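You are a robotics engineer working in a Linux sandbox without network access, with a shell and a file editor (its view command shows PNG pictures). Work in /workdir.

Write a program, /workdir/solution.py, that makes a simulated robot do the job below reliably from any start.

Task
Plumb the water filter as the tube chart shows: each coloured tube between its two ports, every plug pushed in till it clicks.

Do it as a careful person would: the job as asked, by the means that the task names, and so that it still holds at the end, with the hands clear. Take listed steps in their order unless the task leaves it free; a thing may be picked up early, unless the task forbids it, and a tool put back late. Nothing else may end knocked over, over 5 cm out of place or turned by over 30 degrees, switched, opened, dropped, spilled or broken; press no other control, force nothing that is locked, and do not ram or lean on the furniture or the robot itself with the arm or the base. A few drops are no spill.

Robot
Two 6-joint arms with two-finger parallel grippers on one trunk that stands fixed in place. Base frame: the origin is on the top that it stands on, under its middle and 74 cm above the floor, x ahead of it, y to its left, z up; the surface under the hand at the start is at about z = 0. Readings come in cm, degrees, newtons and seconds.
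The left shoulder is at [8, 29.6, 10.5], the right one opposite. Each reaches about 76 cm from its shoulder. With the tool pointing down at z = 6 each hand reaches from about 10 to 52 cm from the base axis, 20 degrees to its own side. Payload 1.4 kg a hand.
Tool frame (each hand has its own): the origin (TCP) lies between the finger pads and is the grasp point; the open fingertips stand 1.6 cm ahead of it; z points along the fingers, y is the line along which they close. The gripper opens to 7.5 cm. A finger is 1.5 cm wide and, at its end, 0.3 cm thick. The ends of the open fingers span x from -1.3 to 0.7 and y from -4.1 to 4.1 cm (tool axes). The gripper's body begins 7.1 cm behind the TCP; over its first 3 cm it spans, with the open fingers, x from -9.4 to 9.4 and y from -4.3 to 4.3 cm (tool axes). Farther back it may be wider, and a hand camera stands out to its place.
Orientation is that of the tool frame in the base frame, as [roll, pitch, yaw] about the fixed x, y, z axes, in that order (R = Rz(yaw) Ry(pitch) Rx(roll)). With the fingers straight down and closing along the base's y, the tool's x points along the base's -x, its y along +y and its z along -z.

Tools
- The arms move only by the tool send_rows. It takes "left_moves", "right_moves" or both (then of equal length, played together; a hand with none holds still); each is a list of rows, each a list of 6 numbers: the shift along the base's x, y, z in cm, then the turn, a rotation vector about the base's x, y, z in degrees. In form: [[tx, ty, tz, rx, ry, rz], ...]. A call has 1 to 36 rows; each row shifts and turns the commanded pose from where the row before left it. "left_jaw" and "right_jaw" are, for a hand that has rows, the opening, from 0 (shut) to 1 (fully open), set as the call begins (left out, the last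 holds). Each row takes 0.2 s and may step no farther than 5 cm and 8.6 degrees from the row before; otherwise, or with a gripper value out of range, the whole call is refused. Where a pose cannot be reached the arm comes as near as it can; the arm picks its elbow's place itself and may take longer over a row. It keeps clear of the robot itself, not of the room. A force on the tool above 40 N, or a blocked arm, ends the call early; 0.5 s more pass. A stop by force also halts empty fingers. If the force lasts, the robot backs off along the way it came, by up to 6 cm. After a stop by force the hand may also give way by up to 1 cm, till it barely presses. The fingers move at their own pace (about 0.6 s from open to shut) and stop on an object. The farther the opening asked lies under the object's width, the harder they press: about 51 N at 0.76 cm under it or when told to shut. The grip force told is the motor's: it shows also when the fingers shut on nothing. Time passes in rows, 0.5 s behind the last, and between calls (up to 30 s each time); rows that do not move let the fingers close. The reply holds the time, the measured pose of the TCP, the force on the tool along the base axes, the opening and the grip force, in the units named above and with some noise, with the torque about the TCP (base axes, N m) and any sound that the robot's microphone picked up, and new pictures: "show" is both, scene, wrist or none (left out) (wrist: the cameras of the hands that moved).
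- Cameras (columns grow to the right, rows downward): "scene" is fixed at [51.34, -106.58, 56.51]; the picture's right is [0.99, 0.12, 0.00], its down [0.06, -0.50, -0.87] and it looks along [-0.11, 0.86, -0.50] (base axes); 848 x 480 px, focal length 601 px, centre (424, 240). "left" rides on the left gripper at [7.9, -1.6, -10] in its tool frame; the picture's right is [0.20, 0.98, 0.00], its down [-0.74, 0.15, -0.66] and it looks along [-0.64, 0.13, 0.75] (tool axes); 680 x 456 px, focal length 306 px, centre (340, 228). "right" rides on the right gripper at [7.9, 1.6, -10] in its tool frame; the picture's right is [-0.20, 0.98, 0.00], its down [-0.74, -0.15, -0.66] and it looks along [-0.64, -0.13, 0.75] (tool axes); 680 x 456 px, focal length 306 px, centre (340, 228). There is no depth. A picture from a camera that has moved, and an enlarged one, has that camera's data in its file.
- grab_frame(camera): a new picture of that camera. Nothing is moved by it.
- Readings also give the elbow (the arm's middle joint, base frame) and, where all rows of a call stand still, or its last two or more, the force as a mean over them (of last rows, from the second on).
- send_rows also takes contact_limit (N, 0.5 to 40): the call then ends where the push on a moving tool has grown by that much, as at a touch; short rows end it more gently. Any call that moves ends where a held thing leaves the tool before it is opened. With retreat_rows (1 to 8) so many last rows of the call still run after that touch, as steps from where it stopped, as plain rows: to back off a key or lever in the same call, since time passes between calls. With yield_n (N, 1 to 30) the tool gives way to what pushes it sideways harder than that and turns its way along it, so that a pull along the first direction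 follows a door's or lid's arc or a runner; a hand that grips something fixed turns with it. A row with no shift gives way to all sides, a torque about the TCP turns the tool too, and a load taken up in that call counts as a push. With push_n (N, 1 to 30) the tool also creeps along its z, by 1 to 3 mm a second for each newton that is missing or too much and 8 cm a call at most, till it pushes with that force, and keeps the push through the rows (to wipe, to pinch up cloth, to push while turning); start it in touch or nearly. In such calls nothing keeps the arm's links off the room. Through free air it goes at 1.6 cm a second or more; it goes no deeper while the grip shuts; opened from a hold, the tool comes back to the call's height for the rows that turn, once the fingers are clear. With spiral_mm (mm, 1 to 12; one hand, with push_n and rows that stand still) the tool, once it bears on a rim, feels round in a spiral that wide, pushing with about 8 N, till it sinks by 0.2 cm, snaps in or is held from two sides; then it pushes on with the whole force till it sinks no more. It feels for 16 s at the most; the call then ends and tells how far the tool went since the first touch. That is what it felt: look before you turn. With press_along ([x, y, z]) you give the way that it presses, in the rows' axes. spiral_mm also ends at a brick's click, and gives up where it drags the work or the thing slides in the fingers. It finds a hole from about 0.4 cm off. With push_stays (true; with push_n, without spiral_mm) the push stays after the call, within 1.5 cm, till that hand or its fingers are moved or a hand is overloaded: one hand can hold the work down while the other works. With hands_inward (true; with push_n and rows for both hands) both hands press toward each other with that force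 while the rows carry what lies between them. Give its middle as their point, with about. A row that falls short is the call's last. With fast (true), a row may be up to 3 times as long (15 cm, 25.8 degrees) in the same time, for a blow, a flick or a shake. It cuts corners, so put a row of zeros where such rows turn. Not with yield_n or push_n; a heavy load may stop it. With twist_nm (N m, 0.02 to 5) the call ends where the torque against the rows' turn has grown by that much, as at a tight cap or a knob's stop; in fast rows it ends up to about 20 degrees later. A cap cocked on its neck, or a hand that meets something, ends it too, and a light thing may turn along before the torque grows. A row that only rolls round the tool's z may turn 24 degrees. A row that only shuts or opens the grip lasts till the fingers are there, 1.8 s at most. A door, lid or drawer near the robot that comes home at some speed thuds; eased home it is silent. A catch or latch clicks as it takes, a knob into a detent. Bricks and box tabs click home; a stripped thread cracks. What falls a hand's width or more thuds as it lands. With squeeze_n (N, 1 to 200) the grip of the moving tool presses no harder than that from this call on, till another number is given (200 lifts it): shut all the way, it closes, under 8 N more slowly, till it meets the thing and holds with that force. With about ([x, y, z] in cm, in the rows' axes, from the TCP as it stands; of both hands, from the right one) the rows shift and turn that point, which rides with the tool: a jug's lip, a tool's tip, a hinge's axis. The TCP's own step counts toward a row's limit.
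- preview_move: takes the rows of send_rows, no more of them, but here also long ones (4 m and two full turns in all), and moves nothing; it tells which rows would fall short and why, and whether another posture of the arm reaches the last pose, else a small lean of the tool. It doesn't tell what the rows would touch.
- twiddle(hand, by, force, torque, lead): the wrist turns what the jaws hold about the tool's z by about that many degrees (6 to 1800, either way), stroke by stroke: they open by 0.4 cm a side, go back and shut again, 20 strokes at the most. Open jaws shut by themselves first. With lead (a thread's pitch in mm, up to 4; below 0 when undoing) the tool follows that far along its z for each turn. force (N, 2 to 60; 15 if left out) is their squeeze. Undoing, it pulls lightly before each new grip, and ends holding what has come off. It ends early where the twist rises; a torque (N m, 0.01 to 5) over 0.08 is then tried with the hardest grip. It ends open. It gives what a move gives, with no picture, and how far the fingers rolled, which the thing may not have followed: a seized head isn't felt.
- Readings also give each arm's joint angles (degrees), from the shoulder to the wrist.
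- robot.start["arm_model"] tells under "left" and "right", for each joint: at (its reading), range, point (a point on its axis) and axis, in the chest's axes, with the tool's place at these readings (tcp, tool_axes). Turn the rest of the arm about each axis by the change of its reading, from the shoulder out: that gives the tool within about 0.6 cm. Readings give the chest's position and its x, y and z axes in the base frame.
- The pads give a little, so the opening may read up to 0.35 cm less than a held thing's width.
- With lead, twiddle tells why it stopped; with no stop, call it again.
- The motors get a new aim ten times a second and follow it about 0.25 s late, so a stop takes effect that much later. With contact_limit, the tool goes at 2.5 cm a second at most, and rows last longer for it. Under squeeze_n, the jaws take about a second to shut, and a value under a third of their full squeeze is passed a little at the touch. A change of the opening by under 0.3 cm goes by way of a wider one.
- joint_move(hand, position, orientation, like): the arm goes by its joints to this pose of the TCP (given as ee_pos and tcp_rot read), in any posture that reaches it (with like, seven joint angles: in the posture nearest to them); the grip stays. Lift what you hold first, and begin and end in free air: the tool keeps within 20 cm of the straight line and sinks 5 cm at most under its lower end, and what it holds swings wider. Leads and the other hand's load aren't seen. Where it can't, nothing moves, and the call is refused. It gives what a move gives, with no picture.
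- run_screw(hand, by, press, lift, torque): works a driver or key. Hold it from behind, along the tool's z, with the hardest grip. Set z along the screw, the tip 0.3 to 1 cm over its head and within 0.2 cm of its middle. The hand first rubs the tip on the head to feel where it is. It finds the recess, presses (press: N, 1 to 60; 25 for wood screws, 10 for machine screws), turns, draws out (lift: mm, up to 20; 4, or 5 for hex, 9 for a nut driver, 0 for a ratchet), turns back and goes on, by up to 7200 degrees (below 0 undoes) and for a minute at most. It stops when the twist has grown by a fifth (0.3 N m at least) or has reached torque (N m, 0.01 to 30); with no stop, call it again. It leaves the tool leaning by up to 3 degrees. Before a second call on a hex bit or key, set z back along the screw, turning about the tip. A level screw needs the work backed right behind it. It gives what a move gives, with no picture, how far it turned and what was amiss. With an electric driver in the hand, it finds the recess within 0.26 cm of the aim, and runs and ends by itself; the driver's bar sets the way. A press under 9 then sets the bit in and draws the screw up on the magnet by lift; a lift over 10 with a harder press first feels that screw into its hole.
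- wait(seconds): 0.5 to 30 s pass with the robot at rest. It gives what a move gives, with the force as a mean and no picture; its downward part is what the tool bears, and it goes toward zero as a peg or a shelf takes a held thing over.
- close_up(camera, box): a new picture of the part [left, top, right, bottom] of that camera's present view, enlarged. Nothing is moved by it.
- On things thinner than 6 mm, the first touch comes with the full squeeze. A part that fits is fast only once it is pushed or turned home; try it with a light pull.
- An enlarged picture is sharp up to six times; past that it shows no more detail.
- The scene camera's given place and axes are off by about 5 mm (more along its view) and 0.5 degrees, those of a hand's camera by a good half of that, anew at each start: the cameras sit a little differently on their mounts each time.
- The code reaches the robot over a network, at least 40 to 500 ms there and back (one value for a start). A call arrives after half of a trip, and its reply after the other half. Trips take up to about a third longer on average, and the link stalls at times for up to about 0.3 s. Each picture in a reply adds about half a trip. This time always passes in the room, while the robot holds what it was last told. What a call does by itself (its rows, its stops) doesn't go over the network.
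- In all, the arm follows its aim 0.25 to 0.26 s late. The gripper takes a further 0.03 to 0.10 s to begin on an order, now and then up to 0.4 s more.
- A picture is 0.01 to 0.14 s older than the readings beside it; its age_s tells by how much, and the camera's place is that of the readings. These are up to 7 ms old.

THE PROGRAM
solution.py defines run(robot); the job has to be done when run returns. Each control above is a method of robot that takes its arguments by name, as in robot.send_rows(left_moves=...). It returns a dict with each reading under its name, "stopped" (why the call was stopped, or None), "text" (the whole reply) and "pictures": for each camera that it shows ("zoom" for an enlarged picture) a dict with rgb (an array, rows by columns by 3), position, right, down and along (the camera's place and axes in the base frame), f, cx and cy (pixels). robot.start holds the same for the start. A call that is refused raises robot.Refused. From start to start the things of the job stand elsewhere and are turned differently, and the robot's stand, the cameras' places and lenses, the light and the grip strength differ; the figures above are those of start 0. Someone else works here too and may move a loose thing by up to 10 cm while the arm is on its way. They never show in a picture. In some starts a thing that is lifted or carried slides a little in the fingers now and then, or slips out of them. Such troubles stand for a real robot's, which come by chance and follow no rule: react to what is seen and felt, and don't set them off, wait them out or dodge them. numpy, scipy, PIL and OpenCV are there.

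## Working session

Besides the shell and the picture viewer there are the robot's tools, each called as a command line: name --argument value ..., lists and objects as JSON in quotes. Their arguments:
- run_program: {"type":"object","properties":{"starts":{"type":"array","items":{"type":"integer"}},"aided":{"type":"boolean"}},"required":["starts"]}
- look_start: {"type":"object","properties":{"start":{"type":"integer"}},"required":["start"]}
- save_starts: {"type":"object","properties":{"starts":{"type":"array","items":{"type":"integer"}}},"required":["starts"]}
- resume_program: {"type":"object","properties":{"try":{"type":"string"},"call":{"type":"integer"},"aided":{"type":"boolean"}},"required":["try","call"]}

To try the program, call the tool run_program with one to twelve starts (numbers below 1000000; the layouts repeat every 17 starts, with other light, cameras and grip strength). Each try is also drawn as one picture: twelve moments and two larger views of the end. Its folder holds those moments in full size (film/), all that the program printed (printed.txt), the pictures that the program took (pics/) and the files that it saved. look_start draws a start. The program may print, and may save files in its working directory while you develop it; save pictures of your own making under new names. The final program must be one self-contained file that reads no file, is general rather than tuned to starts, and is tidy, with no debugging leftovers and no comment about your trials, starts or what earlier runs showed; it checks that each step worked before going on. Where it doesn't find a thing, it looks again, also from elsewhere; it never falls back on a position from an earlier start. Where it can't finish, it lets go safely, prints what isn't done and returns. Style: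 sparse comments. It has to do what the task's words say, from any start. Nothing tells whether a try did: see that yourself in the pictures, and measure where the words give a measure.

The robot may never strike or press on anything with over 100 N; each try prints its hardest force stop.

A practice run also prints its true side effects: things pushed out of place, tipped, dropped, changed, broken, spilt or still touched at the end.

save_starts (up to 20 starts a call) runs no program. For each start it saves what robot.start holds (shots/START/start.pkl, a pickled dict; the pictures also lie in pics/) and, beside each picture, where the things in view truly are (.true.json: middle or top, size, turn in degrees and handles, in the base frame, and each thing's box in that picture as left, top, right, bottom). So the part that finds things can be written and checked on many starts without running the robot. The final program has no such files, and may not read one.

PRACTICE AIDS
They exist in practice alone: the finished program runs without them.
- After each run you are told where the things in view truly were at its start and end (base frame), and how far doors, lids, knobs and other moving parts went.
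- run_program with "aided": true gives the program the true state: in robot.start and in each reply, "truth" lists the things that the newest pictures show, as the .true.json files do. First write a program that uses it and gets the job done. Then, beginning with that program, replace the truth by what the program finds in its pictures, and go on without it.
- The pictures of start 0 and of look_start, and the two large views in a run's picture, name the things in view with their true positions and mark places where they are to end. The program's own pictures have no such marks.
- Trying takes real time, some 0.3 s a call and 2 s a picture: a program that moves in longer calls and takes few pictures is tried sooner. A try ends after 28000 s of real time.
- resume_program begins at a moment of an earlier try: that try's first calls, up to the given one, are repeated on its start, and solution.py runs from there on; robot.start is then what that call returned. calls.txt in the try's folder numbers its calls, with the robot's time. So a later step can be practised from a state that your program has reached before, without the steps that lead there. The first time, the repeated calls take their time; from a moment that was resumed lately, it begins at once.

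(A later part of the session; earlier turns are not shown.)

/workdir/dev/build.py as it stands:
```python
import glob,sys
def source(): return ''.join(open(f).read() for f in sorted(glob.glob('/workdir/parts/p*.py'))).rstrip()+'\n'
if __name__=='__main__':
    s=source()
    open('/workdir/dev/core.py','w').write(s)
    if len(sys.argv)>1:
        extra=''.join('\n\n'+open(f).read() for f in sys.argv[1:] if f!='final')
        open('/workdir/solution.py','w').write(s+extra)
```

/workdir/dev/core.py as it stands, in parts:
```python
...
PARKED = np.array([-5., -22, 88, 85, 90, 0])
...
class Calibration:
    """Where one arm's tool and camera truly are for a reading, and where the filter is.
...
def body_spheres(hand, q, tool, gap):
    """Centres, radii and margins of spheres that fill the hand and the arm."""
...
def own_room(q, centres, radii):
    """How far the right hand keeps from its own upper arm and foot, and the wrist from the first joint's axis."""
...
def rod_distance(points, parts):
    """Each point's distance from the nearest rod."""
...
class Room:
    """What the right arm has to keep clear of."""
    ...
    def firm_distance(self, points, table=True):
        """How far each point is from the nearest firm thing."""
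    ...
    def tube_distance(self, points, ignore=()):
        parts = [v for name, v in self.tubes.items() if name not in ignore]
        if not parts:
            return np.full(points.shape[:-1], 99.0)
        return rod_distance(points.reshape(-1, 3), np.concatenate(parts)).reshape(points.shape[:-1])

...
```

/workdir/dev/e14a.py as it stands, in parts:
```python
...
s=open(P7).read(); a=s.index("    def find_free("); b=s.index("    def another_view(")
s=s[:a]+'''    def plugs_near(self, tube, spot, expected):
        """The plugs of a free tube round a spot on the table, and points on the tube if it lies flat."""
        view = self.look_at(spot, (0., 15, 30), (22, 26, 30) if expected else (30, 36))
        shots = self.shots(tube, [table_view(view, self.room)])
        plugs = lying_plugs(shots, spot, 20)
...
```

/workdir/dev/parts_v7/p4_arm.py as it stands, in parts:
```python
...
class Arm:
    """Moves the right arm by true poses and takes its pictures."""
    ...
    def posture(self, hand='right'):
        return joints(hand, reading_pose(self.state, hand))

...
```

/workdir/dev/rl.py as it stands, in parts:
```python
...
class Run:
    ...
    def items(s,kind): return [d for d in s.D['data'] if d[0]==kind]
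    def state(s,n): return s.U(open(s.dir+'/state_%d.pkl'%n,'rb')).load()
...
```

```bash
cd /workdir/dev; export OMP_NUM_THREADS=1 OPENBLAS_NUM_THREADS=1; cat > c1.py <<'E'
from rl import *
np.set_printoptions(precision=2,suppress=True,linewidth=160)
R=Run('041_start130'); S=R.state(319)
cal=Calibration.__new__(Calibration); vars(cal).update(S['cal'])
room=Room(cal,PARKED); vars(room).update(S['room'])
rows=R.D['rows']; print(type(rows), len(rows)); 
r=[x for x in rows if 330<=x[0]<=335]
for x in r:
    print(str(x)[:500])
E
python3 c1.py; grep -n "keep" wrap.py | cut -c1-260
```

```text
<class 'list'> 382
(330, {'right_moves': [[-0.06370980113993241, -2.0642745017439736, -0.8695938265102399, -5.43943764977897, 3.7630909582690357, -2.1313365833791154], [-0.2574554732929819, -2.0445701628756936, -0.7767251563056305, -5.199700276687165, 4.186735022087868, -2.0256413557962945], [-0.43809233177221785, -2.003046729988057, -0.6787589816877642, -4.926219741277896, 4.590809773505927, -1.9337486069269607], [-0.6028467848286567, -1.9417760474450034, -0.5772320202911629, -4.621816186344341, 4.972487068992186
(331, {'right_moves': [[-0.015104646636686425, 0.0004442467242000703, -1.4999348644101929, -0.05654287193931075, 0.01489342529009046, 0.05568887667958343], [-0.014480404345157183, 0.0021515986673392717, -1.5028948009314824, -0.049762340221007055, 0.013526161305269492, 0.054371321057229915], [-0.01564972663199171, 0.002112580761462368, -1.50396908624713, -0.04982725856192593, 0.01459622612590612, 0.05437391844306568], [-0.01694573903713703, 0.002063401335561821, -1.5049840968579389, -0.0498945150
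(332, {'right_moves': [[-1.2910136832219763, -0.13621739237065356, -0.8034432558564113, -0.6353003554780999, 3.309323115374579, 0.1292108737777285], [0.0, 0.0, 0.0, 0.0, 0.0, 0.0], [0.0, 0.0, 0.0, 0.0, 0.0, 0.0]]}, {'stopped': None, 'text': "time: 676.9\nleft_ee_pos: [25.85, 28.24, 27.24]\nleft_tcp_rot: [180.0, 28.8, 175.1]\nleft_wrist_force: [0.3, -0.1, 0.0]\nleft_mean force: [-0.26, 0.08, 0.13]\nleft_torque: [-0.01, -0.02, -0.04]\nleft_grip_width: 0.0\nleft_finger_force: 42.7\nleft_joint angle
(333, {'right_moves': [[-1.2210136832219618, -0.07621739237065128, -0.13344325585641137, 0.05812288984453965, 3.0016933183285794, -0.05692385966403217], [0.0, 0.0, 0.0, 0.0, 0.0, 0.0], [0.0, 0.0, 0.0, 0.0, 0.0, 0.0]]}, {'stopped': None, 'text': "time: 678.1\nleft_ee_pos: [25.85, 28.24, 27.24]\nleft_tcp_rot: [180.0, 28.8, 175.1]\nleft_wrist_force: [0.4, -0.2, 1.2]\nleft_mean force: [0.14, -0.38, -0.15]\nleft_torque: [-0.03, 0.0, 0.03]\nleft_grip_width: 0.0\nleft_finger_force: 42.8\nleft_joint ang
(334, {'right_moves': [[0.0, 0.0, 0.0, 0.0, 0.0, 0.0], [0.0, 0.0, 0.0, 0.0, 0.0, 0.0], [0.0, 0.0, 0.0, 0.0, 0.0, 0.0]], 'right_jaw': 0.3466666666666667}, {'stopped': None, 'text': "time: 679.5\nleft_ee_pos: [25.85, 28.24, 27.24]\nleft_tcp_rot: [180.0, 28.8, 175.1]\nleft_wrist_force: [0.3, -0.3, 0.1]\nleft_mean force: [0.24, -0.24, 0.1]\nleft_torque: [-0.03, 0.01, 0.01]\nleft_grip_width: 0.0\nleft_finger_force: 42.3\nleft_joint angles: [5.1, -21.7, 0.0, 87.9, 85.1, 90.1, 0.2]\nleft_elbow: [-1.99,
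(335, {'right_moves': [[-0.3963117243534917, 0.11175186976367257, 1.947746235621495, 0.5687174253359131, 0.8746089402926249, -0.22931867918458287], [-0.3947144022011493, 0.11337874965091999, 1.946319297624438, 0.5757730391369656, 0.8684470071701806, -0.23021902038397316], [-0.3967684864831398, 0.11320666191984685, 1.9451755823375105, 0.5757126004861467, 0.8697830158729695, -0.2300518233234943], [0.0, 0.0, 0.0, 0.0, 0.0, 0.0], [0.0, 0.0, 0.0, 0.0, 0.0, 0.0]]}, {'stopped': None, 'text': "time: 681
6:    def __init__(s, rb, n=0): s.rb, s.start, s.n, s.Refused, s.t, s.truth, s.keep = rb, rb.start, n, rb.Refused, 0, None, []
13:                s.keep.append((s.n, k, {a: b for a, b in r.items() if a not in ('pictures', 'truth')}))
48:def keep_view(a, r):
76:    def view(s, p): r = f(s, p); keep_view(None, r); return r
138:        pickle.dump(dict(data=[(d[0], d[1], vars(d[2]), *d[3:]) if d[0] == 'view' else d for d in DATA], rows=R.keep, white=JOB.white, values=JOB.cal.values), open('data.pkl', 'wb'))
```

```bash
cd /workdir/dev; export OMP_NUM_THREADS=1 OPENBLAS_NUM_THREADS=1; sed -n 15,22p ../parts/p4_arm.py; cat > c1.py <<'E'
from rl import *
np.set_printoptions(precision=2,suppress=True,linewidth=160)
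R=Run('041_start130'); S=R.state(319)
cal=Calibration.__new__(Calibration); vars(cal).update(S['cal'])
room=Room(cal,PARKED); vars(room).update(S['room'])
rows=R.D['rows']
class A: pass
for n,k,r in rows:
    if not 330<=n<=336: continue
    a=A(); a.state=r; q=Arm.posture(a)[None]
    tool=cal.tool(q); ce,ra,ma=body_spheres('right',q,tool,1.3)
    f=(room.firm_distance(ce)-ra)[0]; s=(room.tube_distance(ce,('orange',))-ra)[0]
    print(n,q[0],'own',own_room(q,ce,ra))
    print(' arm firm',f[-12:],'\n arm soft',s[-12:]); 
    if n==333: print(ce[0,-12:]); print({c:(rod_distance(ce[0,-12:],v)-3.3).min() for c,v in room.tubes.items()})
    print([l for l in r['text'].split('\n') if 'leant' in l])
E
python3 c1.py
```

```text
    def posture(self, hand='right'):
        return joints(hand, reading_pose(self.state, hand))

    @property
    def tool(self):
        return self.cal.tool(self.posture())

    @property
330 [  3.28   2.55 106.97  81.63 118.02 -26.34] own [8.29]
 arm firm [17.51 16.12 19.78 24.45 26.21 22.11 24.16 26.69 29.35 28.39 23.66 21.43] 
 arm soft [11.98  9.54 12.38 28.09 30.34 12.93 16.12 19.57 22.75 26.39 25.25 22.89]
[]
331 [  3.5   10.79 125.37  51.77 118.   -26.42] own [7.48]
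 arm firm [ 7.34  5.41  8.72 26.1  29.15 10.84 14.7  18.79 23.14 27.24 24.85 21.32] 
 arm soft [ 5.74  3.27  4.93 25.12 25.34  4.04  7.99 12.46 16.73 20.92 22.82 20.92]
[]
332 [  3.75  11.93 126.21  50.24 118.66 -26.22] own [7.28]
 arm firm [ 6.79  4.75  7.98 26.31 29.45 10.02 13.97 18.13 22.54 26.75 25.   21.29] 
 arm soft [ 5.44  2.92  4.51 24.7  24.78  3.51  7.38 11.83 16.16 20.36 22.47 20.64]
['the right forearm leant on something, up to 7 N']
333 [  3.65  12.35 126.38  50.4  118.7  -26.21] own [7.21]
 arm firm [ 6.73  4.64  7.82 26.41 29.59  9.76 13.75 17.93 22.35 26.6  25.07 21.28] 
 arm soft [ 5.44  2.91  4.45 24.55 24.6   3.41  7.21 11.64 16.   20.19 22.35 20.54]
[[ 26.78 -28.68  15.54]
 [ 29.93 -28.47  15.03]
 [ 29.73 -28.49  18.81]
 [ 13.63 -29.51  36.29]
 [ 18.13 -29.23  40.25]
 [ 34.26 -28.2   21.83]
 [ 31.03 -28.4   25.51]
 [ 27.81 -28.61  29.2 ]
 [ 24.58 -28.82  32.88]
 [ 21.36 -29.02  36.56]
 [ 12.5  -29.59  31.13]
 [ 11.38 -29.66  25.97]]
{'red': np.float32(28.417988), 'orange': np.float32(37.885227), 'blue': np.float32(6.186187), 'black': np.float32(4.135255), 'green': np.float32(2.9149082), 'yellow': np.float32(6.07456)}
['the right forearm leant on something, up to 9 N']
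334 [  3.79  12.34 126.45  49.88 120.38 -26.57] own [7.39]
 arm firm [ 6.64  4.56  7.75 26.39 29.56  9.74 13.73 17.91 22.34 26.58 25.06 21.28] 
 arm soft [ 5.37  2.83  4.39 24.54 24.59  3.36  7.18 11.62 15.97 20.17 22.34 20.54]
['the right forearm leant on something, up to 8 N']
335 [  3.66   6.8  123.84  70.44 116.96 -26.49] own [6.46]
 arm firm [11.56  9.14 12.22 25.26 27.98 13.3  16.82 20.74 24.8  28.71 24.25 21.39] 
 arm soft [ 8.93  6.07  7.61 26.56 27.08  5.76  9.91 14.44 18.42 22.65 24.01 21.87]
['the right forearm leant on something, up to 8 N']
336 [  5.79  -3.81 116.53  73.22 102.8  -32.74] own [7.2]
 arm firm [16.41 14.87 18.51 23.3  24.86 20.82 23.47 26.37 28.61 26.58 22.8  21.43] 
 arm soft [11.73  9.76 12.39 30.26 31.92 12.54 16.34 19.68 23.5  27.61 27.03 24.33]
[]
```

```bash
cd /workdir/dev; python3 build.py final; cp ../solution.py solution_final.py; wc -l ../solution.py; awk 'length>120' ../solution.py | wc -l; grep -n -i "open(\|pickle\|truth\|import \|trial\|debug\|print(" ../solution.py; python3 -m pyflakes ../solution.py 2>&1 | head; python3 -c "
import ast,re
src=open('/workdir/solution.py').read(); t=ast.parse(src)
names=[n.name for n in ast.walk(t) if isinstance(n,(ast.FunctionDef,ast.ClassDef))]+[x.id for n in t.body if isinstance(n,ast.Assign) for tg in n.targets for x in ast.walk(tg) if isinstance(x,ast.Name)]
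print([n for n in set(names) if len(re.findall(r'\b'+n+r'\b',src))<2])"; grep -n "#" ../solution.py | cut -c1-170
```

```text
2215 ../solution.py
0
7:import copy
9:import cv2
10:import numpy as np
11:from scipy import ndimage
12:from scipy.optimize import least_squares
13:from scipy.sparse.csgraph import dijkstra
14:from scipy.spatial import ConvexHull
15:from scipy.spatial.transform import Rotation
2165:            print(f'{tube.colour} tube: {setback}')
2185:                    print(f'{tube.colour} tube: a plug has come out')
2209:        print(f'Stopped: {setback}')
2213:        print('All tubes are plugged in.')
2215:        print('Not done:', '; '.join(missing) or 'no tube is plugged in')
python3.13: No module named pyflakes
['run']
19:# The arms
25:STIFFNESS = np.array([80., 80, 80, 10, 10, 10])  # N m per radian
29:# The filter, in its own frame: origin under its middle, x away from the labels' reader
42:# A plug is given by the middle of its body and its axis toward the stem
45:BESIDE, ON_CREST, LOW = 4.3, 8.5, 7.5  # where the free plug of a half plugged tube rests: aside, and heights
47:# The chart, in its own frame: origin under the middle of its lower edge
207:        self.depth = None  # how far off the known things are that each pixel shows
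499:MARKS = np.array([(0, 0, 1), (8.6, 1.6, -11), (-9, 0, -6)])  # the fingertips, the camera and the heel
520:    camera = norm(apply(as_read, MARKS[1]) - shoulder) - 7.2  # the robot itself bars anything nearer
562:        self.mishaps = []  # poses of the tool at which something went wrong
889:# Hue and its tolerance, least saturation, and the chroma from which on a colour counts a little and fully
914:        # On the filter, black has to be told from the grey shadows on the white plate
1235:        ball = min(row[6], 6.5) * BALL  # what is thicker than that is margin
1245:FIRST, SECOND = (3.5, 3.9), (1.5, 3.0)  # how far over and behind its port a first and a second plug arrive
1412:    # At a steep slant the hand's camera bears on the tube's bend, and a plug with nothing under it gives way
1626:CLEAR = 0.55  # the match from which on a plug is not mistaken for anything else
1627:POKES = np.stack(grid(*[np.arange(-0.7, 0.71, 0.07)] * 2), 1)  # places ahead of and beside a hole as seen
1633:        self.length = 6 + 0.54 * norm(PORT_XYZ[ports[0]] - PORT_XYZ[ports[1]])  # from its plugs to its bend
1635:        self.away = self.rest = None  # once a plug is seated: the other's bearing from it, and where that should be
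1645:        self.held = None  # the plug's middle and axis in the tool's axes, and the side of the other plug
1646:        self.taken = None  # the tool's pose when it closed, and the plug's
1647:        self.offsets = [np.array([-0.04, 0])]  # how far ahead of and beside their pictures the holes have been felt
1839:        self.room.mishaps.append(T)  # till the hand has got there
2124:        seated = shifted(seated, max(STEM + 0.3 - pushed, 0) * UP)  # it may stick out farther than it seemed to
2134:            arm.press(self.tip(), (seated, 21, 5))  # the pull may have drawn it up a little
```

```bash
cd /workdir; sed -n 1,50p solution.py; sed -n '/    def push_home/,$p' solution.py
```

```text
"""Plumbs the water filter as its tube chart shows.

The right arm calibrates itself on the filter's ports. For each tube it then picks one plug
at a slant (turning the tube on the table first if need be), pushes it into its port, and
takes the other plug, which hangs beside it, to the second port. Units: cm, degrees, newtons.
"""
import copy

import cv2
import numpy as np
from scipy import ndimage
from scipy.optimize import least_squares
from scipy.sparse.csgraph import dijkstra
from scipy.spatial import ConvexHull
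from scipy.spatial.transform import Rotation

UP = np.array([0., 0., 1.])

# The arms
SHOULDER = {'left': np.array([6., 30., 10.5]), 'right': np.array([6., -30., 10.5])}
UPPER, FORE, FORE_ANGLE = 26.4, np.hypot(24.5, 6.0), np.degrees(np.arctan2(6.0, 24.5))
WRIST, TOOL_X, TOOL_Z = 7.4, 4.4, 16.63
Q_LOW = np.array([-140., -70, 24, -88, 2, -118])
Q_HIGH = np.array([140., 118, 175, 88, 178, 118])
STIFFNESS = np.array([80., 80, 80, 10, 10, 10])  # N m per radian
JAW = 7.5
PARKED = np.array([-5., -22, 88, 85, 90, 0])

# The filter, in its own frame: origin under its middle, x away from the labels' reader
PORT_TOP = 6.1
PORTS = {
    'FEED': (-5.02, 17.73), 'SEDIMENT OUT': (-8.5, 11.16), 'CARBON OUT': (-8.5, 4.16),
    'PUMP OUT': (-8.5, -2.84), 'WASTE': (-8.5, -8.93), 'PURE': (-8.5, -12.73),
    'TAP': (-3.5, -17.43), 'DRAIN': (8.5, -17.43), 'MEMBRANE IN': (8.5, -10.83),
    'PUMP IN': (8.5, -2.84), 'CARBON IN': (8.5, 4.16), 'SEDIMENT IN': (8.5, 11.16)}
PORT_NAMES = list(PORTS)
PORT_XYZ = np.array([(*PORTS[name], PORT_TOP) for name in PORT_NAMES])
BOARD_HALF = np.array([12.5, 20.5, 0.5])
CARTRIDGES = np.array([11.16, 4.16, -2.84, -10.83])
CARTRIDGE_HEIGHT, CARTRIDGE_RADIUS, CARTRIDGE_HALF, PORT_RADIUS = 3.3, 2.5, 6.5, 1.05

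# A plug is given by the middle of its body and its axis toward the stem
PLUG_RADIUS, PLUG_FRONT, PLUG_TIP, PLUG_REAR = 0.75, 1.15, 2.65, -1.95
TUBE_RADIUS, U_WIDTH = 0.32, 5.2
BESIDE, ON_CREST, LOW = 4.3, 8.5, 7.5  # where the free plug of a half plugged tube rests: aside, and heights

# The chart, in its own frame: origin under the middle of its lower edge
CHART_HALF, CHART_HEIGHT, CHART_LEAN = 21.2, 30.2, 29.0


    def push_home(self, hole, bearing, seen):
        """Pushes a plug whose stem is in its hole till it clicks; tells whether it then stands a light pull."""
        arm, seated = self.arm, self.over(hole, bearing, -STEM)
        for force in (21, 26, 30):
            if not arm.clicks:
                arm.press(self.tip(), (seated, force, 4))
        pushed = self.depth()
        seated = shifted(seated, max(STEM + 0.3 - pushed, 0) * UP)  # it may stick out farther than it seemed to
        for force in (4.5, 8, 12):
            arm.press(self.tip(), (seated, -force, 5))
            risen = pushed - self.depth()
            if risen > 1.5 or arm.force[2] < -2:
                break
        holds = arm.clicks > 0 and risen < 1.5
        if holds:
            offset = self.room.across(bearing + np.array([90, 0])) @ (apply(arm.tool, self.tip()) - seen)
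            self.offsets.append(np.clip(offset, -0.4, 0.4))
            arm.press(self.tip(), (seated, 21, 5))  # the pull may have drawn it up a little
        arm.press(self.tip(), (seated, 0, 4))
        self.still_holds()
        return holds

    def let_go(self, tube):
        """Puts down what the hand holds and gets the hand clear."""
        arm = self.arm
        try:
            if self.held is not None and arm.gap > 0.3:
                if tube.seated:
                    self.stand(tube, self.taken[1])
                else:
                    self.lift(tube)
                    self.put_back(tube, self.places(tube, arm.tool[:3, 3], True))
                return
        except Setback:
            pass
        if self.held is not None and not tube.seated:
            if arm.gap > 0.3:
                arm.sink()
            tube.place = arm.tool[:3, 3] * [1, 1, 0] + PLUG_RADIUS * UP
        self.held = None
        arm.grip(3.0)
        arm.back_off()

    def step(self, tube):
        doubt = False
        try:
            self.second_plug(tube) if tube.seated else self.first_plug(tube)
        except Setback as setback:
            print(f'{tube.colour} tube: {setback}')
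            tube.misses += 1
            self.room.mishaps.append(self.arm.tool)
            self.let_go(tube)
            tube.plan, doubt = None, tube.misses % 2 == 0 or 'port' in str(setback)
        if doubt or self.arm.popped:
            self.inspect()

    def inspect(self):
        """Looks over the filter, and takes ports that are empty off the list of those done."""
        self.arm.popped = False
        for spot in apply(self.cal.board, [(0, y, PORT_TOP + 1) for y in (10, -10)]):
            try:
                view = self.look_at(spot, (0., 15, 30, 45), (30, 36, 42), (), COLOURS, True)
            except Setback:
                continue
            empty = set(locate_ports(view, self.port(np.arange(len(PORTS))), 0.3)[0])
            self.room.plugged -= empty
            for tube in self.tubes:
                if set(tube.seated) & empty:
                    print(f'{tube.colour} tube: a plug has come out')
                    tube.place, tube.seated = self.stance(tube)[0], [port for port in tube.seated if port not in empty]
                    if tube.seated:
                        tube.away = azimuth(PORT_XYZ[sum(tube.ports) - tube.seated[0]] - PORT_XYZ[tube.seated[0]])
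                        tube.rest = rest_place(self.room, *self.stance(tube), tube.length)[0]

    def plumb(self):
        for _ in range(2):
            for tube in self.tubes:
                tube.misses, steps = 0, 0
                while len(tube.seated) < 2 and tube.misses < 6 and steps < 14:
                    self.step(tube)
                    steps += 1
            self.inspect()
            if all(len(tube.seated) == 2 for tube in self.tubes):
                return


def run(robot):
    job = Job(robot)
    try:
        job.survey()
        job.plumb()
    except (Setback, robot.Refused) as setback:
        print(f'Stopped: {setback}')
    missing = [f'the {tube.colour} tube is not in {PORT_NAMES[port]}'
               for tube in job.tubes for port in tube.ports if port not in tube.seated]
    if job.tubes and not missing:
        print('All tubes are plugged in.')
    else:
        print('Not done:', '; '.join(missing) or 'no tube is plugged in')
```

run_program --starts '[187,188,189,190,191,192,193,194,195,196,197,198]' --aided false

```text
start 187: the program ran to its end; ended at 971 s after 455 calls; force stops 0; side effects: none; picture: runs/042_start187/film.png
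truly, at the start (base frame, cm): red tube middle [57.6, -50.6, 0.4]; red tube plug middle [50.1, -45.1, 0.8], turned 41.0 degrees; red tube plug middle [54.3, -41.9, 0.8], turned -147.0 degrees; orange tube middle [17.2, 17.8, 0.4]; orange tube plug middle [20.6, 8.3, 0.8], turned -156.0 degrees; orange tube plug middle [24.8, 11.3, 0.8], turned 46.0 degrees; yellow tube middle [48.8, -55.0, 0.4]; yellow tube plug middle [40.8, -48.8, 0.8], turned 42.0 degrees; yellow tube plug middle [44.9, -45.7, 0.8], turned -147.0 degrees; green tube middle [-7.3, -6.5, 0.4]; blue tube middle [8.1, 1.9, 0.5]; blue tube plug middle [12.5, -4.0, 0.8], turned -127.0 degrees; blue tube plug middle [15.3, 0.4, 0.8], turned 61.0 degrees; black tube middle [70.3, -37.0, 0.4]; black tube plug middle [60.6, -33.7, 0.8], turned 61.0 degrees; black tube plug middle [63.5, -29.4, 0.8], turned -128.0 degrees
truly, at the end (base frame, cm): red tube middle [20.8, -13.8, 15.2]; red tube plug middle [13.5, -15.7, 6.9], turned -16.0 degrees; red tube plug middle [27.8, -11.3, 6.9], turned -37.0 degrees; orange tube middle [24.1, -19.8, 15.7]; orange tube plug middle [32.6, -16.4, 6.9], turned 143.0 degrees; orange tube plug middle [15.5, -22.9, 6.9], turned 129.0 degrees; yellow tube middle [29.0, -25.0, 15.7]; yellow tube plug middle [20.3, -28.0, 6.9], turned -55.0 degrees; yellow tube plug middle [37.4, -21.5, 6.9], turned -47.0 degrees; green tube middle [34.1, -30.4, 15.8]; green tube plug middle [42.8, -27.3, 6.9], turned 123.0 degrees; green tube plug middle [25.1, -33.1, 6.9], turned 114.0 degrees; blue tube middle [35.3, -40.5, 13.7]; blue tube plug middle [38.7, -40.3, 6.9], turned 111.0 degrees; blue tube plug middle [31.9, -40.3, 6.9], turned 107.0 degrees; black tube middle [38.5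, -35.2, 15.8]
All tubes are plugged in.

start 188: the program ran to its end; ended at 956 s after 471 calls; force stops 0; side effects: none; picture: runs/042_start188/film.png
truly, at the start (base frame, cm): red tube middle [36.5, -65.4, 0.4]; red tube plug middle [36.1, -56.1, 0.8], turned -10.0 degrees; red tube plug middle [41.2, -57.4, 0.8], turned 162.0 degrees; orange tube middle [49.8, 8.9, 0.4]; orange tube plug middle [48.7, -1.1, 0.8], turned 179.0 degrees; orange tube plug middle [53.9, -0.3, 0.8], turned 20.0 degrees; yellow tube middle [14.9, -55.6, 0.4]; yellow tube plug middle [12.7, -45.7, 0.8], turned 2.0 degrees; yellow tube plug middle [17.9, -46.0, 0.8], turned 173.0 degrees; green tube middle [27.5, 10.5, 0.4]; green tube plug middle [25.0, 0.6, 0.8], turned 175.0 degrees; green tube plug middle [30.2, 0.6, 0.8], turned 7.0 degrees; blue tube middle [37.5, 10.2, 0.5]; blue tube plug middle [33.7, 4.0, 0.8], turned 166.0 degrees; blue tube plug middle [38.8, 3.0, 0.8], turned -6.0 degrees; black tube middle [47.5, -66.6, 0.4]
truly, at the end (base frame, cm): red tube middle [41.1, -13.5, 15.3]; red tube plug middle [47.1, -18.0, 6.9], turned 80.0 degrees; red tube plug middle [34.9, -9.4, 6.9], turned 95.0 degrees; orange tube middle [38.2, -19.9, 15.8]; orange tube plug middle [30.4, -15.3, 6.9], turned -99.0 degrees; orange tube plug middle [45.9, -24.9, 6.9], turned -108.0 degrees; yellow tube middle [37.2, -26.8, 15.7]; yellow tube plug middle [44.8, -31.8, 6.9], turned 66.0 degrees; yellow tube plug middle [29.3, -22.3, 6.9], turned 70.0 degrees; green tube middle [36.0, -34.1, 15.8]; green tube plug middle [28.1, -29.2, 6.9], turned -127.0 degrees; green tube plug middle [43.5, -39.7, 6.9], turned -127.0 degrees; blue tube middle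 [28.8, -41.5, 13.7]; blue tube plug middle [26.5, -38.9, 6.9], turned -174.0 degrees; blue tube plug middle [30.7, -44.3, 6.9], turned -150.0 degrees; black tube middle [35.1, -40.4, 15.8]
All tubes are plugged in.

start 189: the program ran to its end; ended at 852 s after 433 calls; force stops 0; side effects: none; picture: runs/042_start189/film.png
truly, at the start (base frame, cm): red tube middle [38.3, -61.5, 0.4]; red tube plug middle [33.8, -53.3, 0.8], turned 16.0 degrees; red tube plug middle [38.9, -52.2, 0.8], turned -172.0 degrees; orange tube middle [46.1, 9.3, 0.4]; orange tube plug middle [44.4, -0.7, 0.8], turned 175.0 degrees; orange tube plug middle [49.5, -0.2, 0.8], turned 16.0 degrees; yellow tube middle [18.7, -61.7, 0.4]; yellow tube plug middle [15.3, -52.2, 0.8], turned 10.0 degrees; yellow tube plug middle [20.4, -51.7, 0.8], turned -179.0 degrees; green tube middle [21.2, 10.5, 0.4]; green tube plug middle [17.5, 0.9, 0.8], turned 168.0 degrees; green tube plug middle [22.7, 0.4, 0.8], turned 0.0 degrees; blue tube middle [34.9, 6.3, 0.5]; blue tube plug middle [32.6, -0.7, 0.8], turned 178.0 degrees; blue tube plug middle [37.8, -0.4, 0.8], turned 6.0 degrees; black tube middle [53.3, -59.7, 0.4]
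truly, at the end (base frame, cm): red tube middle [36.7, -12.0, 15.3]; red tube plug middle [43.0, -15.9, 6.9], turned 85.0 degrees; red tube plug middle [30.1, -8.5, 6.9], turned 95.0 degrees; orange tube middle [34.4, -18.7, 15.7]; orange tube plug middle [26.2, -14.9, 6.9], turned -94.0 degrees; yellow tube middle [33.9, -25.7, 15.7]; yellow tube plug middle [42.1, -29.9, 6.9], turned 68.0 degrees; yellow tube plug middle [25.7, -21.9, 6.9], turned 88.0 degrees; green tube middle [33.5, -33.1, 15.8]; green tube plug middle [25.3, -28.8, 6.9], turned -122.0 degrees; green tube plug middle [41.6, -37.9, 6.9], turned -124.0 degrees; blue tube middle [27.1, -41.1, 13.7]; blue tube plug middle [24.6, -38.7, 6.9], turned -165.0 degrees; blue tube plug middle [29.2, -43.7, 6.9], turned -163.0 degrees; black tube middle [33.3, -39.3, 15.8]; black tube plug middle [41.2, -44.5, 6.9], turned 59.0 degrees
blue tube: the fingers missed its plug
All tubes are plugged in.

start 190: the program ran to its end; ended at 1008 s after 455 calls; force stops 0; side effects: none; picture: runs/042_start190/film.png
truly, at the start (base frame, cm): red tube middle [65.0, -42.4, 0.4]; red tube plug middle [57.7, -36.6, 0.8], turned 39.0 degrees; red tube plug middle [61.9, -33.6, 0.8], turned -149.0 degrees; orange tube middle [24.5, 25.5, 0.4]; orange tube plug middle [26.4, 15.6, 0.8], turned -165.0 degrees; orange tube plug middle [31.0, 17.9, 0.8], turned 37.0 degrees; yellow tube middle [55.7, -52.8, 0.4]; yellow tube plug middle [48.7, -45.5, 0.8], turned 33.0 degrees; yellow tube plug middle [53.3, -43.0, 0.8], turned -156.0 degrees; green tube middle [6.7, 6.1, 0.4]; green tube plug middle [9.6, -3.8, 0.8], turned -154.0 degrees; green tube plug middle [14.0, -1.1, 0.8],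 turned 37.0 degrees; blue tube middle [16.1, 10.8, 0.5]; blue tube plug middle [19.8, 4.5, 0.8], turned -133.0 degrees; blue tube plug middle [23.0, 8.6, 0.8], turned 55.0 degrees; black tube middle [75.1, -32.0, 0.4]
truly, at the end (base frame, cm): red tube middle [28.5, -5.9, 15.2]; red tube plug middle [20.9, -7.5, 6.9], turned 11.0 degrees; red tube plug middle [35.4, -3.6, 6.9], turned -26.0 degrees; orange tube middle [31.6, -12.2, 15.7]; orange tube plug middle [40.0, -8.8, 6.9], turned 139.0 degrees; orange tube plug middle [22.7, -14.8, 6.9], turned 153.0 degrees; yellow tube middle [36.2, -17.3, 15.7]; yellow tube plug middle [27.3, -20.0, 6.9], turned -37.0 degrees; yellow tube plug middle [44.6, -14.1, 6.9], turned -39.0 degrees; green tube middle [41.1, -23.0, 15.8]; green tube plug middle [49.9, -20.1, 6.9], turned 131.0 degrees; green tube plug middle [32.0, -25.3, 6.9], turned 132.0 degrees; blue tube middle [41.9, -32.6, 13.7]; blue tube plug middle [38.5, -32.7, 6.9], turned -117.0 degrees; blue tube plug middle [45.3, -33.0, 6.9], turned -114.0 degrees; black tube middle [45.3, -27.8, 15.8]
All tubes are plugged in.

start 191: the program ran to its end; ended at 865 s after 413 calls; force stops 0; side effects: none; picture: runs/042_start191/film.png
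truly, at the start (base frame, cm): red tube middle [37.4, -65.8, 0.4]; red tube plug middle [33.8, -57.2, 0.8], turned 10.0 degrees; red tube plug middle [39.0, -56.6, 0.8], turned -178.0 degrees; orange tube middle [47.0, 11.6, 0.4]; orange tube plug middle [46.1, 1.6, 0.8], turned 180.0 degrees; orange tube plug middle [51.2, 2.5, 0.8], turned 21.0 degrees; yellow tube middle [19.6, -54.6, 0.4]; yellow tube plug middle [20.2, -44.5, 0.8], turned -173.0 degrees; green tube middle [16.1, 5.1, 0.4]; green tube plug middle [15.9, -5.1, 0.8], turned -171.0 degrees; green tube plug middle [21.0, -3.8, 0.8], turned 20.0 degrees; blue tube middle [34.2, 8.2, 0.5]; blue tube plug middle [33.8, 0.9, 0.8], turned -167.0 degrees; blue tube plug middle [38.8, 2.5, 0.8], turned 21.0 degrees; black tube middle [49.6, -66.0, 0.4]; black tube plug middle [48.4, -55.8, 0.8], turned -3.0 degrees
truly, at the end (base frame, cm): red tube middle [40.1, -12.5, 15.3]; red tube plug middle [46.8, -15.8, 6.9], turned 81.0 degrees; red tube plug middle [33.3, -9.6, 6.9], turned 91.0 degrees; orange tube middle [38.6, -19.2, 15.8]; orange tube plug middle [29.9, -16.3, 6.9], turned -101.0 degrees; orange tube plug middle [47.0, -22.8, 6.9], turned -100.0 degrees; yellow tube middle [38.8, -26.3, 15.7]; yellow tube plug middle [47.2, -29.8, 6.9], turned 70.0 degrees; yellow tube plug middle [30.1, -23.3, 6.9], turned 70.0 degrees; green tube middle [38.9, -33.8, 15.8]; green tube plug middle [30.3, -30.3, 6.9], turned -117.0 degrees; green tube plug middle [47.4, -37.8, 6.9], turned -127.0 degrees; blue tube middle [33.2, -42.3, 13.7]; blue tube plug middle [30.5, -40.2, 6.9], turned -147.0 degrees; blue tube plug middle [35.6, -44.7, 6.9], turned -143.0 degrees; black tube middle [39.2, -39.9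, 15.8]
All tubes are plugged in.

start 192: the program ran to its end; ended at 832 s after 428 calls; force stops 0; side effects: none; picture: runs/042_start192/film.png
truly, at the start (base frame, cm): red tube middle [37.0, -66.4, 0.4]; red tube plug middle [34.4, -57.5, 0.8], turned 3.0 degrees; red tube plug middle [39.6, -57.5, 0.8], turned 175.0 degrees; orange tube middle [46.5, 13.5, 0.4]; orange tube plug middle [44.1, 3.7, 0.8], turned 171.0 degrees; orange tube plug middle [49.3, 3.8, 0.8], turned 12.0 degrees; yellow tube middle [23.9, -66.6, 0.4]; yellow tube plug middle [22.2, -56.7, 0.8], turned -1.0 degrees; yellow tube plug middle [27.4, -57.2, 0.8], turned 170.0 degrees; green tube middle [29.6, 11.4, 0.4]; green tube plug middle [23.6, 3.1, 0.8], turned 154.0 degrees; green tube plug middle [28.5, 1.2, 0.8], turned -15.0 degrees; blue tube middle [39.2, 8.2, 0.5]; blue tube plug middle [34.1, 3.0, 0.8], turned 152.0 degrees; blue tube plug middle [38.9, 0.9, 0.8], turned -20.0 degrees; black tube middle [46.7, -66.7, 0.4]
truly, at the end (base frame, cm): red tube middle [39.1, -13.6, 15.3]; red tube plug middle [45.4, -17.7, 6.9], turned 85.0 degrees; red tube plug middle [32.7, -10.1, 6.9], turned 91.0 degrees; orange tube middle [36.8, -20.3, 15.7]; orange tube plug middle [28.6, -16.3, 6.9], turned -95.0 degrees; orange tube plug middle [44.8, -24.7, 6.9], turned -105.0 degrees; yellow tube middle [36.2, -27.2, 15.7]; yellow tube plug middle [44.2, -31.7, 6.9], turned 75.0 degrees; yellow tube plug middle [28.0, -23.3, 6.9], turned 75.0 degrees; green tube middle [35.5, -34.7, 15.8]; green tube plug middle [27.4, -30.3, 6.9], turned -114.0 degrees; green tube plug middle [43.5, -39.7, 6.9], turned -124.0 degrees; blue tube middle [29.0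, -42.5, 13.7]; blue tube plug middle [26.5, -40.1, 6.9], turned -155.0 degrees; blue tube plug middle [31.0, -45.2, 6.9], turned -153.0 degrees; black tube middle [35.2, -40.9, 15.8]
All tubes are plugged in.

start 193: the program ran to its end; ended at 1003 s after 491 calls; force stops 0; side effects: none; picture: runs/042_start193/film.png
truly, at the start (base frame, cm): red tube middle [63.7, -44.1, 0.4]; red tube plug middle [57.8, -36.9, 0.8], turned 27.0 degrees; red tube plug middle [62.5, -34.9, 0.8], turned -161.0 degrees; orange tube middle [19.0, 16.0, 0.4]; orange tube plug middle [29.0, 14.9, 0.8], turned 80.0 degrees; yellow tube middle [57.5, -49.3, 0.4]; yellow tube plug middle [49.5, -43.2, 0.8], turned 42.0 degrees; yellow tube plug middle [53.6, -40.0, 0.8], turned -147.0 degrees; green tube middle [9.6, 2.0, 0.6]; green tube plug middle [4.9, -7.0, 0.7], turned 168.0 degrees; green tube plug middle [9.4, -8.1, 0.7], turned 165.0 degrees; blue tube middle [13.3, 2.4, 0.8]; blue tube plug middle [20.0, -0.7, 0.8], turned 60.0 degrees; black tube middle [74.6, -31.2, 0.4]; black tube plug middle [67.7, -23.6, 0.8], turned 32.0 degrees; black tube plug middle [72.3, -21.2, 0.8], turned -157.0 degrees
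truly, at the end (base frame, cm): red tube middle [32.0, -2.1, 15.2]; red tube plug middle [24.8, -4.6, 6.9], turned -12.0 degrees; red tube plug middle [38.7, 1.0, 6.9], turned -26.0 degrees; orange tube middle [35.9, -8.0, 15.7]; orange tube plug middle [43.9, -3.7, 6.9], turned 148.0 degrees; orange tube plug middle [27.4, -11.6, 6.9], turned 162.0 degrees; yellow tube middle [41.1, -12.7, 15.7]; yellow tube plug middle [32.6, -16.3, 6.9], turned -24.0 degrees; yellow tube plug middle [49.1, -8.4, 6.9], turned -34.0 degrees; green tube middle [46.7, -17.8, 15.8]; green tube plug middle [55.0, -13.8, 6.9], turned 137.0 degrees; green tube plug middle [37.8, -21.0, 6.9], turned 136.0 degrees; blue tube middle [48.4, -27.6, 13.7]; blue tube plug middle [51.8, -27.1, 6.9], turned 69.0 degrees; blue tube plug middle [45.1, -27.6, 6.9], turned 59.0 degrees; black tube middle [51.1, -21.4, 15.8]
green tube: the fingers missed its plug
All tubes are plugged in.

start 194: the program ran to its end; ended at 928 s after 488 calls; force stops 0; side effects: none; picture: runs/042_start194/film.png
truly, at the start (base frame, cm): red tube middle [66.7, -41.0, 0.4]; red tube plug middle [58.7, -36.1, 0.8], turned 46.0 degrees; red tube plug middle [62.6, -32.6, 0.8], turned -142.0 degrees; orange tube middle [21.3, 21.0, 0.4]; orange tube plug middle [27.0, 12.6, 0.8], turned -141.0 degrees; orange tube plug middle [30.4, 16.5, 0.8], turned 60.0 degrees; yellow tube middle [61.2, -48.3, 0.4]; yellow tube plug middle [51.6, -45.1, 0.8], turned 61.0 degrees; yellow tube plug middle [54.5, -40.7, 0.8], turned -128.0 degrees; green tube middle [4.8, 9.8, 0.4]; green tube plug middle [8.6, 0.3, 0.8], turned -149.0 degrees; green tube plug middle [12.7, 3.4, 0.8], turned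 43.0 degrees; blue tube middle [15.0, 10.3, 0.5]; blue tube plug middle [19.7, 4.7, 0.8], turned -124.0 degrees; blue tube plug middle [22.3, 9.3, 0.8], turned 64.0 degrees; black tube middle [75.0, -34.0, 0.4]
truly, at the end (base frame, cm): red tube middle [25.6, -7.9, 15.2]; red tube plug middle [18.6, -10.9, 6.9], turned 2.0 degrees; red tube plug middle [32.0, -4.3, 6.9], turned -18.0 degrees; orange tube middle [29.9, -13.5, 15.7]; orange tube plug middle [37.5, -8.6, 6.9], turned 150.0 degrees; orange tube plug middle [21.7, -17.7, 6.9], turned 170.0 degrees; yellow tube middle [35.4, -17.7, 15.7]; yellow tube plug middle [27.2, -22.0, 6.9], turned -37.0 degrees; yellow tube plug middle [43.0, -12.8, 6.9], turned -38.0 degrees; green tube middle [41.3, -22.2, 15.8]; green tube plug middle [49.4, -17.7, 6.9], turned 129.0 degrees; green tube plug middle [32.8, -26.2, 6.9], turned 124.0 degrees; blue tube middle [44.0, -32.0, 13.7]; blue tube plug middle [47.3, -31.2, 6.9], turned 117.0 degrees; blue tube plug middle [40.6, -32.3, 6.9], turned 115.0 degrees; black tube middle [46.3, -26.1, 15.8]
All tubes are plugged in.

start 195: the program ran to its end; ended at 923 s after 470 calls; force stops 0; side effects: none; picture: runs/042_start195/film.png
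truly, at the start (base frame, cm): red tube middle [40.2, -66.8, 0.4]; red tube plug middle [34.9, -59.2, 0.8], turned 22.0 degrees; red tube plug middle [39.8, -57.6, 0.8], turned -166.0 degrees; orange tube middle [48.2, 7.4, 0.4]; orange tube plug middle [44.4, -1.9, 0.8], turned 163.0 degrees; orange tube plug middle [49.6, -2.5, 0.8], turned 4.0 degrees; yellow tube middle [15.4, -61.5, 0.4]; yellow tube plug middle [16.8, -51.5, 0.8], turned -19.0 degrees; yellow tube plug middle [21.6, -53.5, 0.8], turned 152.0 degrees; green tube middle [13.9, -4.3, 0.4]; green tube plug middle [14.1, -14.5, 0.8], turned -169.0 degrees; green tube plug middle [19.1, -13.0, 0.8], turned 22.0 degrees; blue tube middle [40.4, 7.1, 0.5]; blue tube plug middle [34.9, 2.4, 0.8], turned 147.0 degrees; blue tube plug middle [39.4, -0.1, 0.8], turned -25.0 degrees; black tube middle [54.2, -66.1, 0.4]
truly, at the end (base frame, cm): red tube middle [39.8, -14.1, 15.3]; red tube plug middle [46.4, -17.6, 6.9], turned 79.0 degrees; red tube plug middle [33.2, -10.8, 6.9], turned 109.0 degrees; orange tube middle [38.1, -20.7, 15.8]; orange tube plug middle [29.6, -17.4, 6.9], turned -103.0 degrees; orange tube plug middle [46.3, -24.6, 6.9], turned -107.0 degrees; yellow tube middle [38.0, -27.7, 15.7]; yellow tube plug middle [46.2, -31.6, 6.9], turned 68.0 degrees; yellow tube plug middle [29.5, -24.4, 6.9], turned 69.0 degrees; green tube middle [37.9, -35.2, 15.8]; green tube plug middle [29.3, -31.4, 6.9], turned -134.0 degrees; green tube plug middle [46.1, -39.6, 6.9], turned -129.0 degrees; blue tube middle [31.8, -43.5, 13.7]; blue tube plug middle [29.1, -41.3, 6.9], turned -149.0 degrees; blue tube plug middle [34.0, -46.0, 6.9], turned -150.0 degrees; black tube middle [37.8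, -41.6, 15.8]
orange tube: the hand was stopped
All tubes are plugged in.

start 196: the program ran to its end; ended at 1011 s after 454 calls; force stops 1, the hardest at 40 N; side effects: none; picture: runs/042_start196/film.png
truly, at the start (base frame, cm): red tube middle [67.9, -39.8, 1.0]; red tube plug middle [58.9, -37.4, 0.8], turned -101.0 degrees; red tube plug middle [61.0, -33.8, 0.7], turned -115.0 degrees; orange tube middle [29.5, 25.4, 0.4]; orange tube plug middle [30.2, 15.4, 0.8], turned -171.0 degrees; orange tube plug middle [35.1, 17.1, 0.8], turned 30.0 degrees; yellow tube middle [55.6, -53.0, 0.4]; yellow tube plug middle [51.1, -43.9, 0.8], turned 16.0 degrees; yellow tube plug middle [56.2, -42.9, 0.8], turned -173.0 degrees; green tube middle [10.1, 8.4, 0.4]; blue tube middle [20.5, 13.8, 0.5]; black tube middle [72.5, -36.6, 0.6]; black tube plug middle [65.9, -29.0, 0.8], turned -124.0 degrees; black tube plug middle [69.5, -26.8, 0.7], turned -149.0 degrees; water filter unit middle [35.7, -17.0, 3.0], turned -42.0 degrees; tube chart middle [60.9, 0.1, 13.3], turned -43.0 degrees
truly, at the end (base frame, cm): red tube middle [26.5, -6.5, 15.2]; red tube plug middle [19.3, -9.0, 6.9], turned 3.0 degrees; red tube plug middle [33.1, -3.4, 6.9], turned -26.0 degrees; orange tube middle [30.4, -12.4, 15.7]; orange tube plug middle [38.4, -8.0, 6.9], turned 149.0 degrees; orange tube plug middle [21.9, -16.0, 6.9], turned 165.0 degrees; yellow tube middle [35.6, -17.0, 15.7]; yellow tube plug middle [27.2, -20.7, 6.9], turned -34.0 degrees; yellow tube plug middle [43.6, -12.7, 6.9], turned -45.0 degrees; green tube middle [41.2, -22.0, 15.8]; green tube plug middle [49.5, -18.0, 6.9], turned 127.0 degrees; green tube plug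 middle [32.4, -25.3, 6.9], turned 129.0 degrees; blue tube middle [43.2, -31.9, 13.7]; blue tube plug middle [46.5, -31.3, 6.9], turned 114.0 degrees; blue tube plug middle [39.8, -32.0, 6.9], turned 117.0 degrees; black tube middle [45.9, -26.2, 15.8]
yellow tube: the hand was stopped
All tubes are plugged in.

start 197: the program ran to its end; ended at 1433 s after 760 calls; force stops 0; side effects: none; picture: runs/042_start197/film.png
truly, at the start (base frame, cm): red tube middle [39.7, -66.7, 0.4]; red tube plug middle [34.5, -58.9, 0.8], turned 21.0 degrees; red tube plug middle [39.5, -57.4, 0.8], turned -167.0 degrees; orange tube middle [44.9, 12.6, 0.4]; orange tube plug middle [44.4, 2.5, 0.8], turned -178.0 degrees; orange tube plug middle [49.5, 3.6, 0.8], turned 24.0 degrees; yellow tube middle [21.2, -58.7, 0.4]; yellow tube plug middle [15.2, -50.6, 0.8], turned 26.0 degrees; yellow tube plug middle [20.0, -48.7, 0.8], turned -163.0 degrees; green tube middle [26.0, 13.5, 0.6]; green tube plug middle [26.0, 3.2, 0.8], turned -166.0 degrees; green tube plug middle [30.8, 4.6, 0.8], turned -113.0 degrees; blue tube middle [31.7, 4.7, 0.5]; blue tube plug middle [30.6, -2.5, 0.8], turned -170.0 degrees; blue tube plug middle [35.7, -1.4, 0.8], turned 99.0 degrees; black tube middle [47.8, -67.3, 0.4]
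truly, at the end (base frame, cm): red tube middle [38.8, -13.9, 15.3]; red tube plug middle [45.5, -17.1, 6.9], turned 82.0 degrees; red tube plug middle [31.9, -11.3, 6.9], turned 75.0 degrees; orange tube middle [37.4, -21.2, 14.9]; orange tube plug middle [28.7, -18.1, 7.0], turned -120.0 degrees; yellow tube middle [37.7, -27.8, 15.8]; yellow tube plug middle [46.2, -31.1, 6.9], turned 75.0 degrees; yellow tube plug middle [29.1, -25.0, 6.9], turned 79.0 degrees; green tube middle [38.1, -35.2, 15.8]; green tube plug middle [29.4, -32.0, 6.9], turned -135.0 degrees; green tube plug middle [46.6, -39.1, 6.9], turned -127.0 degrees; blue tube middle [32.6, -43.9, 13.7]; blue tube plug middle [29.8, -41.9, 6.9], turned -158.0 degrees; blue tube plug middle [35.0, -46.3, 6.9], turned -157.0 degrees; black tube middle [38.5, -41.6, 15.8]; black tube plug middle [47.0, -45.7, 6.9], turned 44.0 degrees
orange tube: it slipped from the fingers
green tube: its plug did not go in
green tube: the fingers missed its plug
All tubes are plugged in.

start 198: the program ran to its end; ended at 1089 s after 564 calls; force stops 1, the hardest at 46 N; side effects: none; picture: runs/042_start198/film.png
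truly, at the start (base frame, cm): red tube middle [64.6, -44.1, 0.4]; red tube plug middle [55.7, -41.4, 0.8], turned 61.0 degrees; red tube plug middle [58.6, -37.1, 0.8], turned -128.0 degrees; orange tube middle [26.2, 21.8, 0.4]; orange tube plug middle [29.1, 12.1, 0.8], turned -159.0 degrees; orange tube plug middle [33.5, 14.8, 0.8], turned 42.0 degrees; yellow tube middle [42.2, -50.8, 0.4]; yellow tube plug middle [32.1, -51.3, 0.8], turned 82.0 degrees; yellow tube plug middle [33.2, -46.2, 0.8], turned -107.0 degrees; green tube middle [6.4, 4.0, 0.4]; green tube plug middle [7.4, -6.2, 0.8], turned -165.0 degrees; green tube plug middle [12.3, -4.3, 0.8], turned 27.0 degrees; blue tube middle [11.8, 11.4, 0.5]; blue tube plug middle [13.8, 4.4, 0.8], turned -147.0 degrees; blue tube plug middle [18.0, 7.5, 0.8], turned 41.0 degrees; black tube middle [72.2, -33.4, 0.4]
truly, at the end (base frame, cm): red tube middle [27.8, -5.9, 15.2]; red tube plug middle [20.2, -6.9, 6.9], turned 1.0 degrees; red tube plug middle [34.9, -4.1, 6.9], turned -33.0 degrees; orange tube middle [30.5, -12.4, 15.7]; orange tube plug middle [39.1, -9.7, 6.9], turned 145.0 degrees; orange tube plug middle [21.4, -14.3, 6.9], turned 164.0 degrees; yellow tube middle [34.6, -18.0, 15.7]; yellow tube plug middle [25.6, -19.9, 6.9], turned -35.0 degrees; yellow tube plug middle [43.3, -15.3, 6.9], turned -43.0 degrees; green tube middle [39.1, -23.9, 15.8]; green tube plug middle [48.1, -21.7, 6.9], turned 125.0 degrees; green tube plug middle [29.8, -25.5, 6.9], turned 127.0 degrees; blue tube middle [39.0, -34.0, 13.7]; blue tube plug middle [42.5, -34.2, 6.9], turned 103.0 degrees; blue tube plug middle [35.7, -33.4, 6.9], turned 100.0 degrees; black tube middle [42.9, -29.2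, 15.9]
black tube: the hand was stopped
black tube: it hangs out of reach
blue tube: a plug has come out
All tubes are plugged in.
```

```bash
cd /workdir; python3 - <<'E'
import cv2,glob,numpy as np
ims=[]
for s in range(187,199):
    f=sorted(glob.glob(f'runs/042_start{s}/film/*.png'))[-1]; im=cv2.imread(f); print(f,im.shape)
    im=cv2.resize(im[90:330,200:520],None,fx=1.5,fy=1.5,interpolation=cv2.INTER_CUBIC); cv2.putText(im,str(s),(5,22),0,.7,(0,255,255),2); ims.append(im)
cv2.imwrite('pics/ends042.png',np.vstack([np.hstack(ims[k:k+4]) for k in (0,4,8)]))
ims=[]
for s in (197,198):
    fs=sorted(glob.glob(f'runs/042_start{s}/pics/*_right.png'),key=lambda f:int(f.split('/')[-1].split('_')[0]))[-2:]
    ims.append(np.hstack([cv2.imread(f) for f in fs]))
cv2.imwrite('pics/last042.png',np.vstack(ims))
E
```

```text
runs/042_start187/film/11_971s.png (400, 640, 3)
runs/042_start188/film/11_956s.png (400, 640, 3)
runs/042_start189/film/11_852s.png (400, 640, 3)
runs/042_start190/film/11_1008s.png (400, 640, 3)
runs/042_start191/film/11_865s.png (400, 640, 3)
runs/042_start192/film/11_832s.png (400, 640, 3)
runs/042_start193/film/11_1003s.png (400, 640, 3)
runs/042_start194/film/11_928s.png (400, 640, 3)
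runs/042_start195/film/11_923s.png (400, 640, 3)
runs/042_start196/film/11_1011s.png (400, 640, 3)
runs/042_start197/film/11_1433s.png (400, 640, 3)
runs/042_start198/film/11_1089s.png (400, 640, 3)
```

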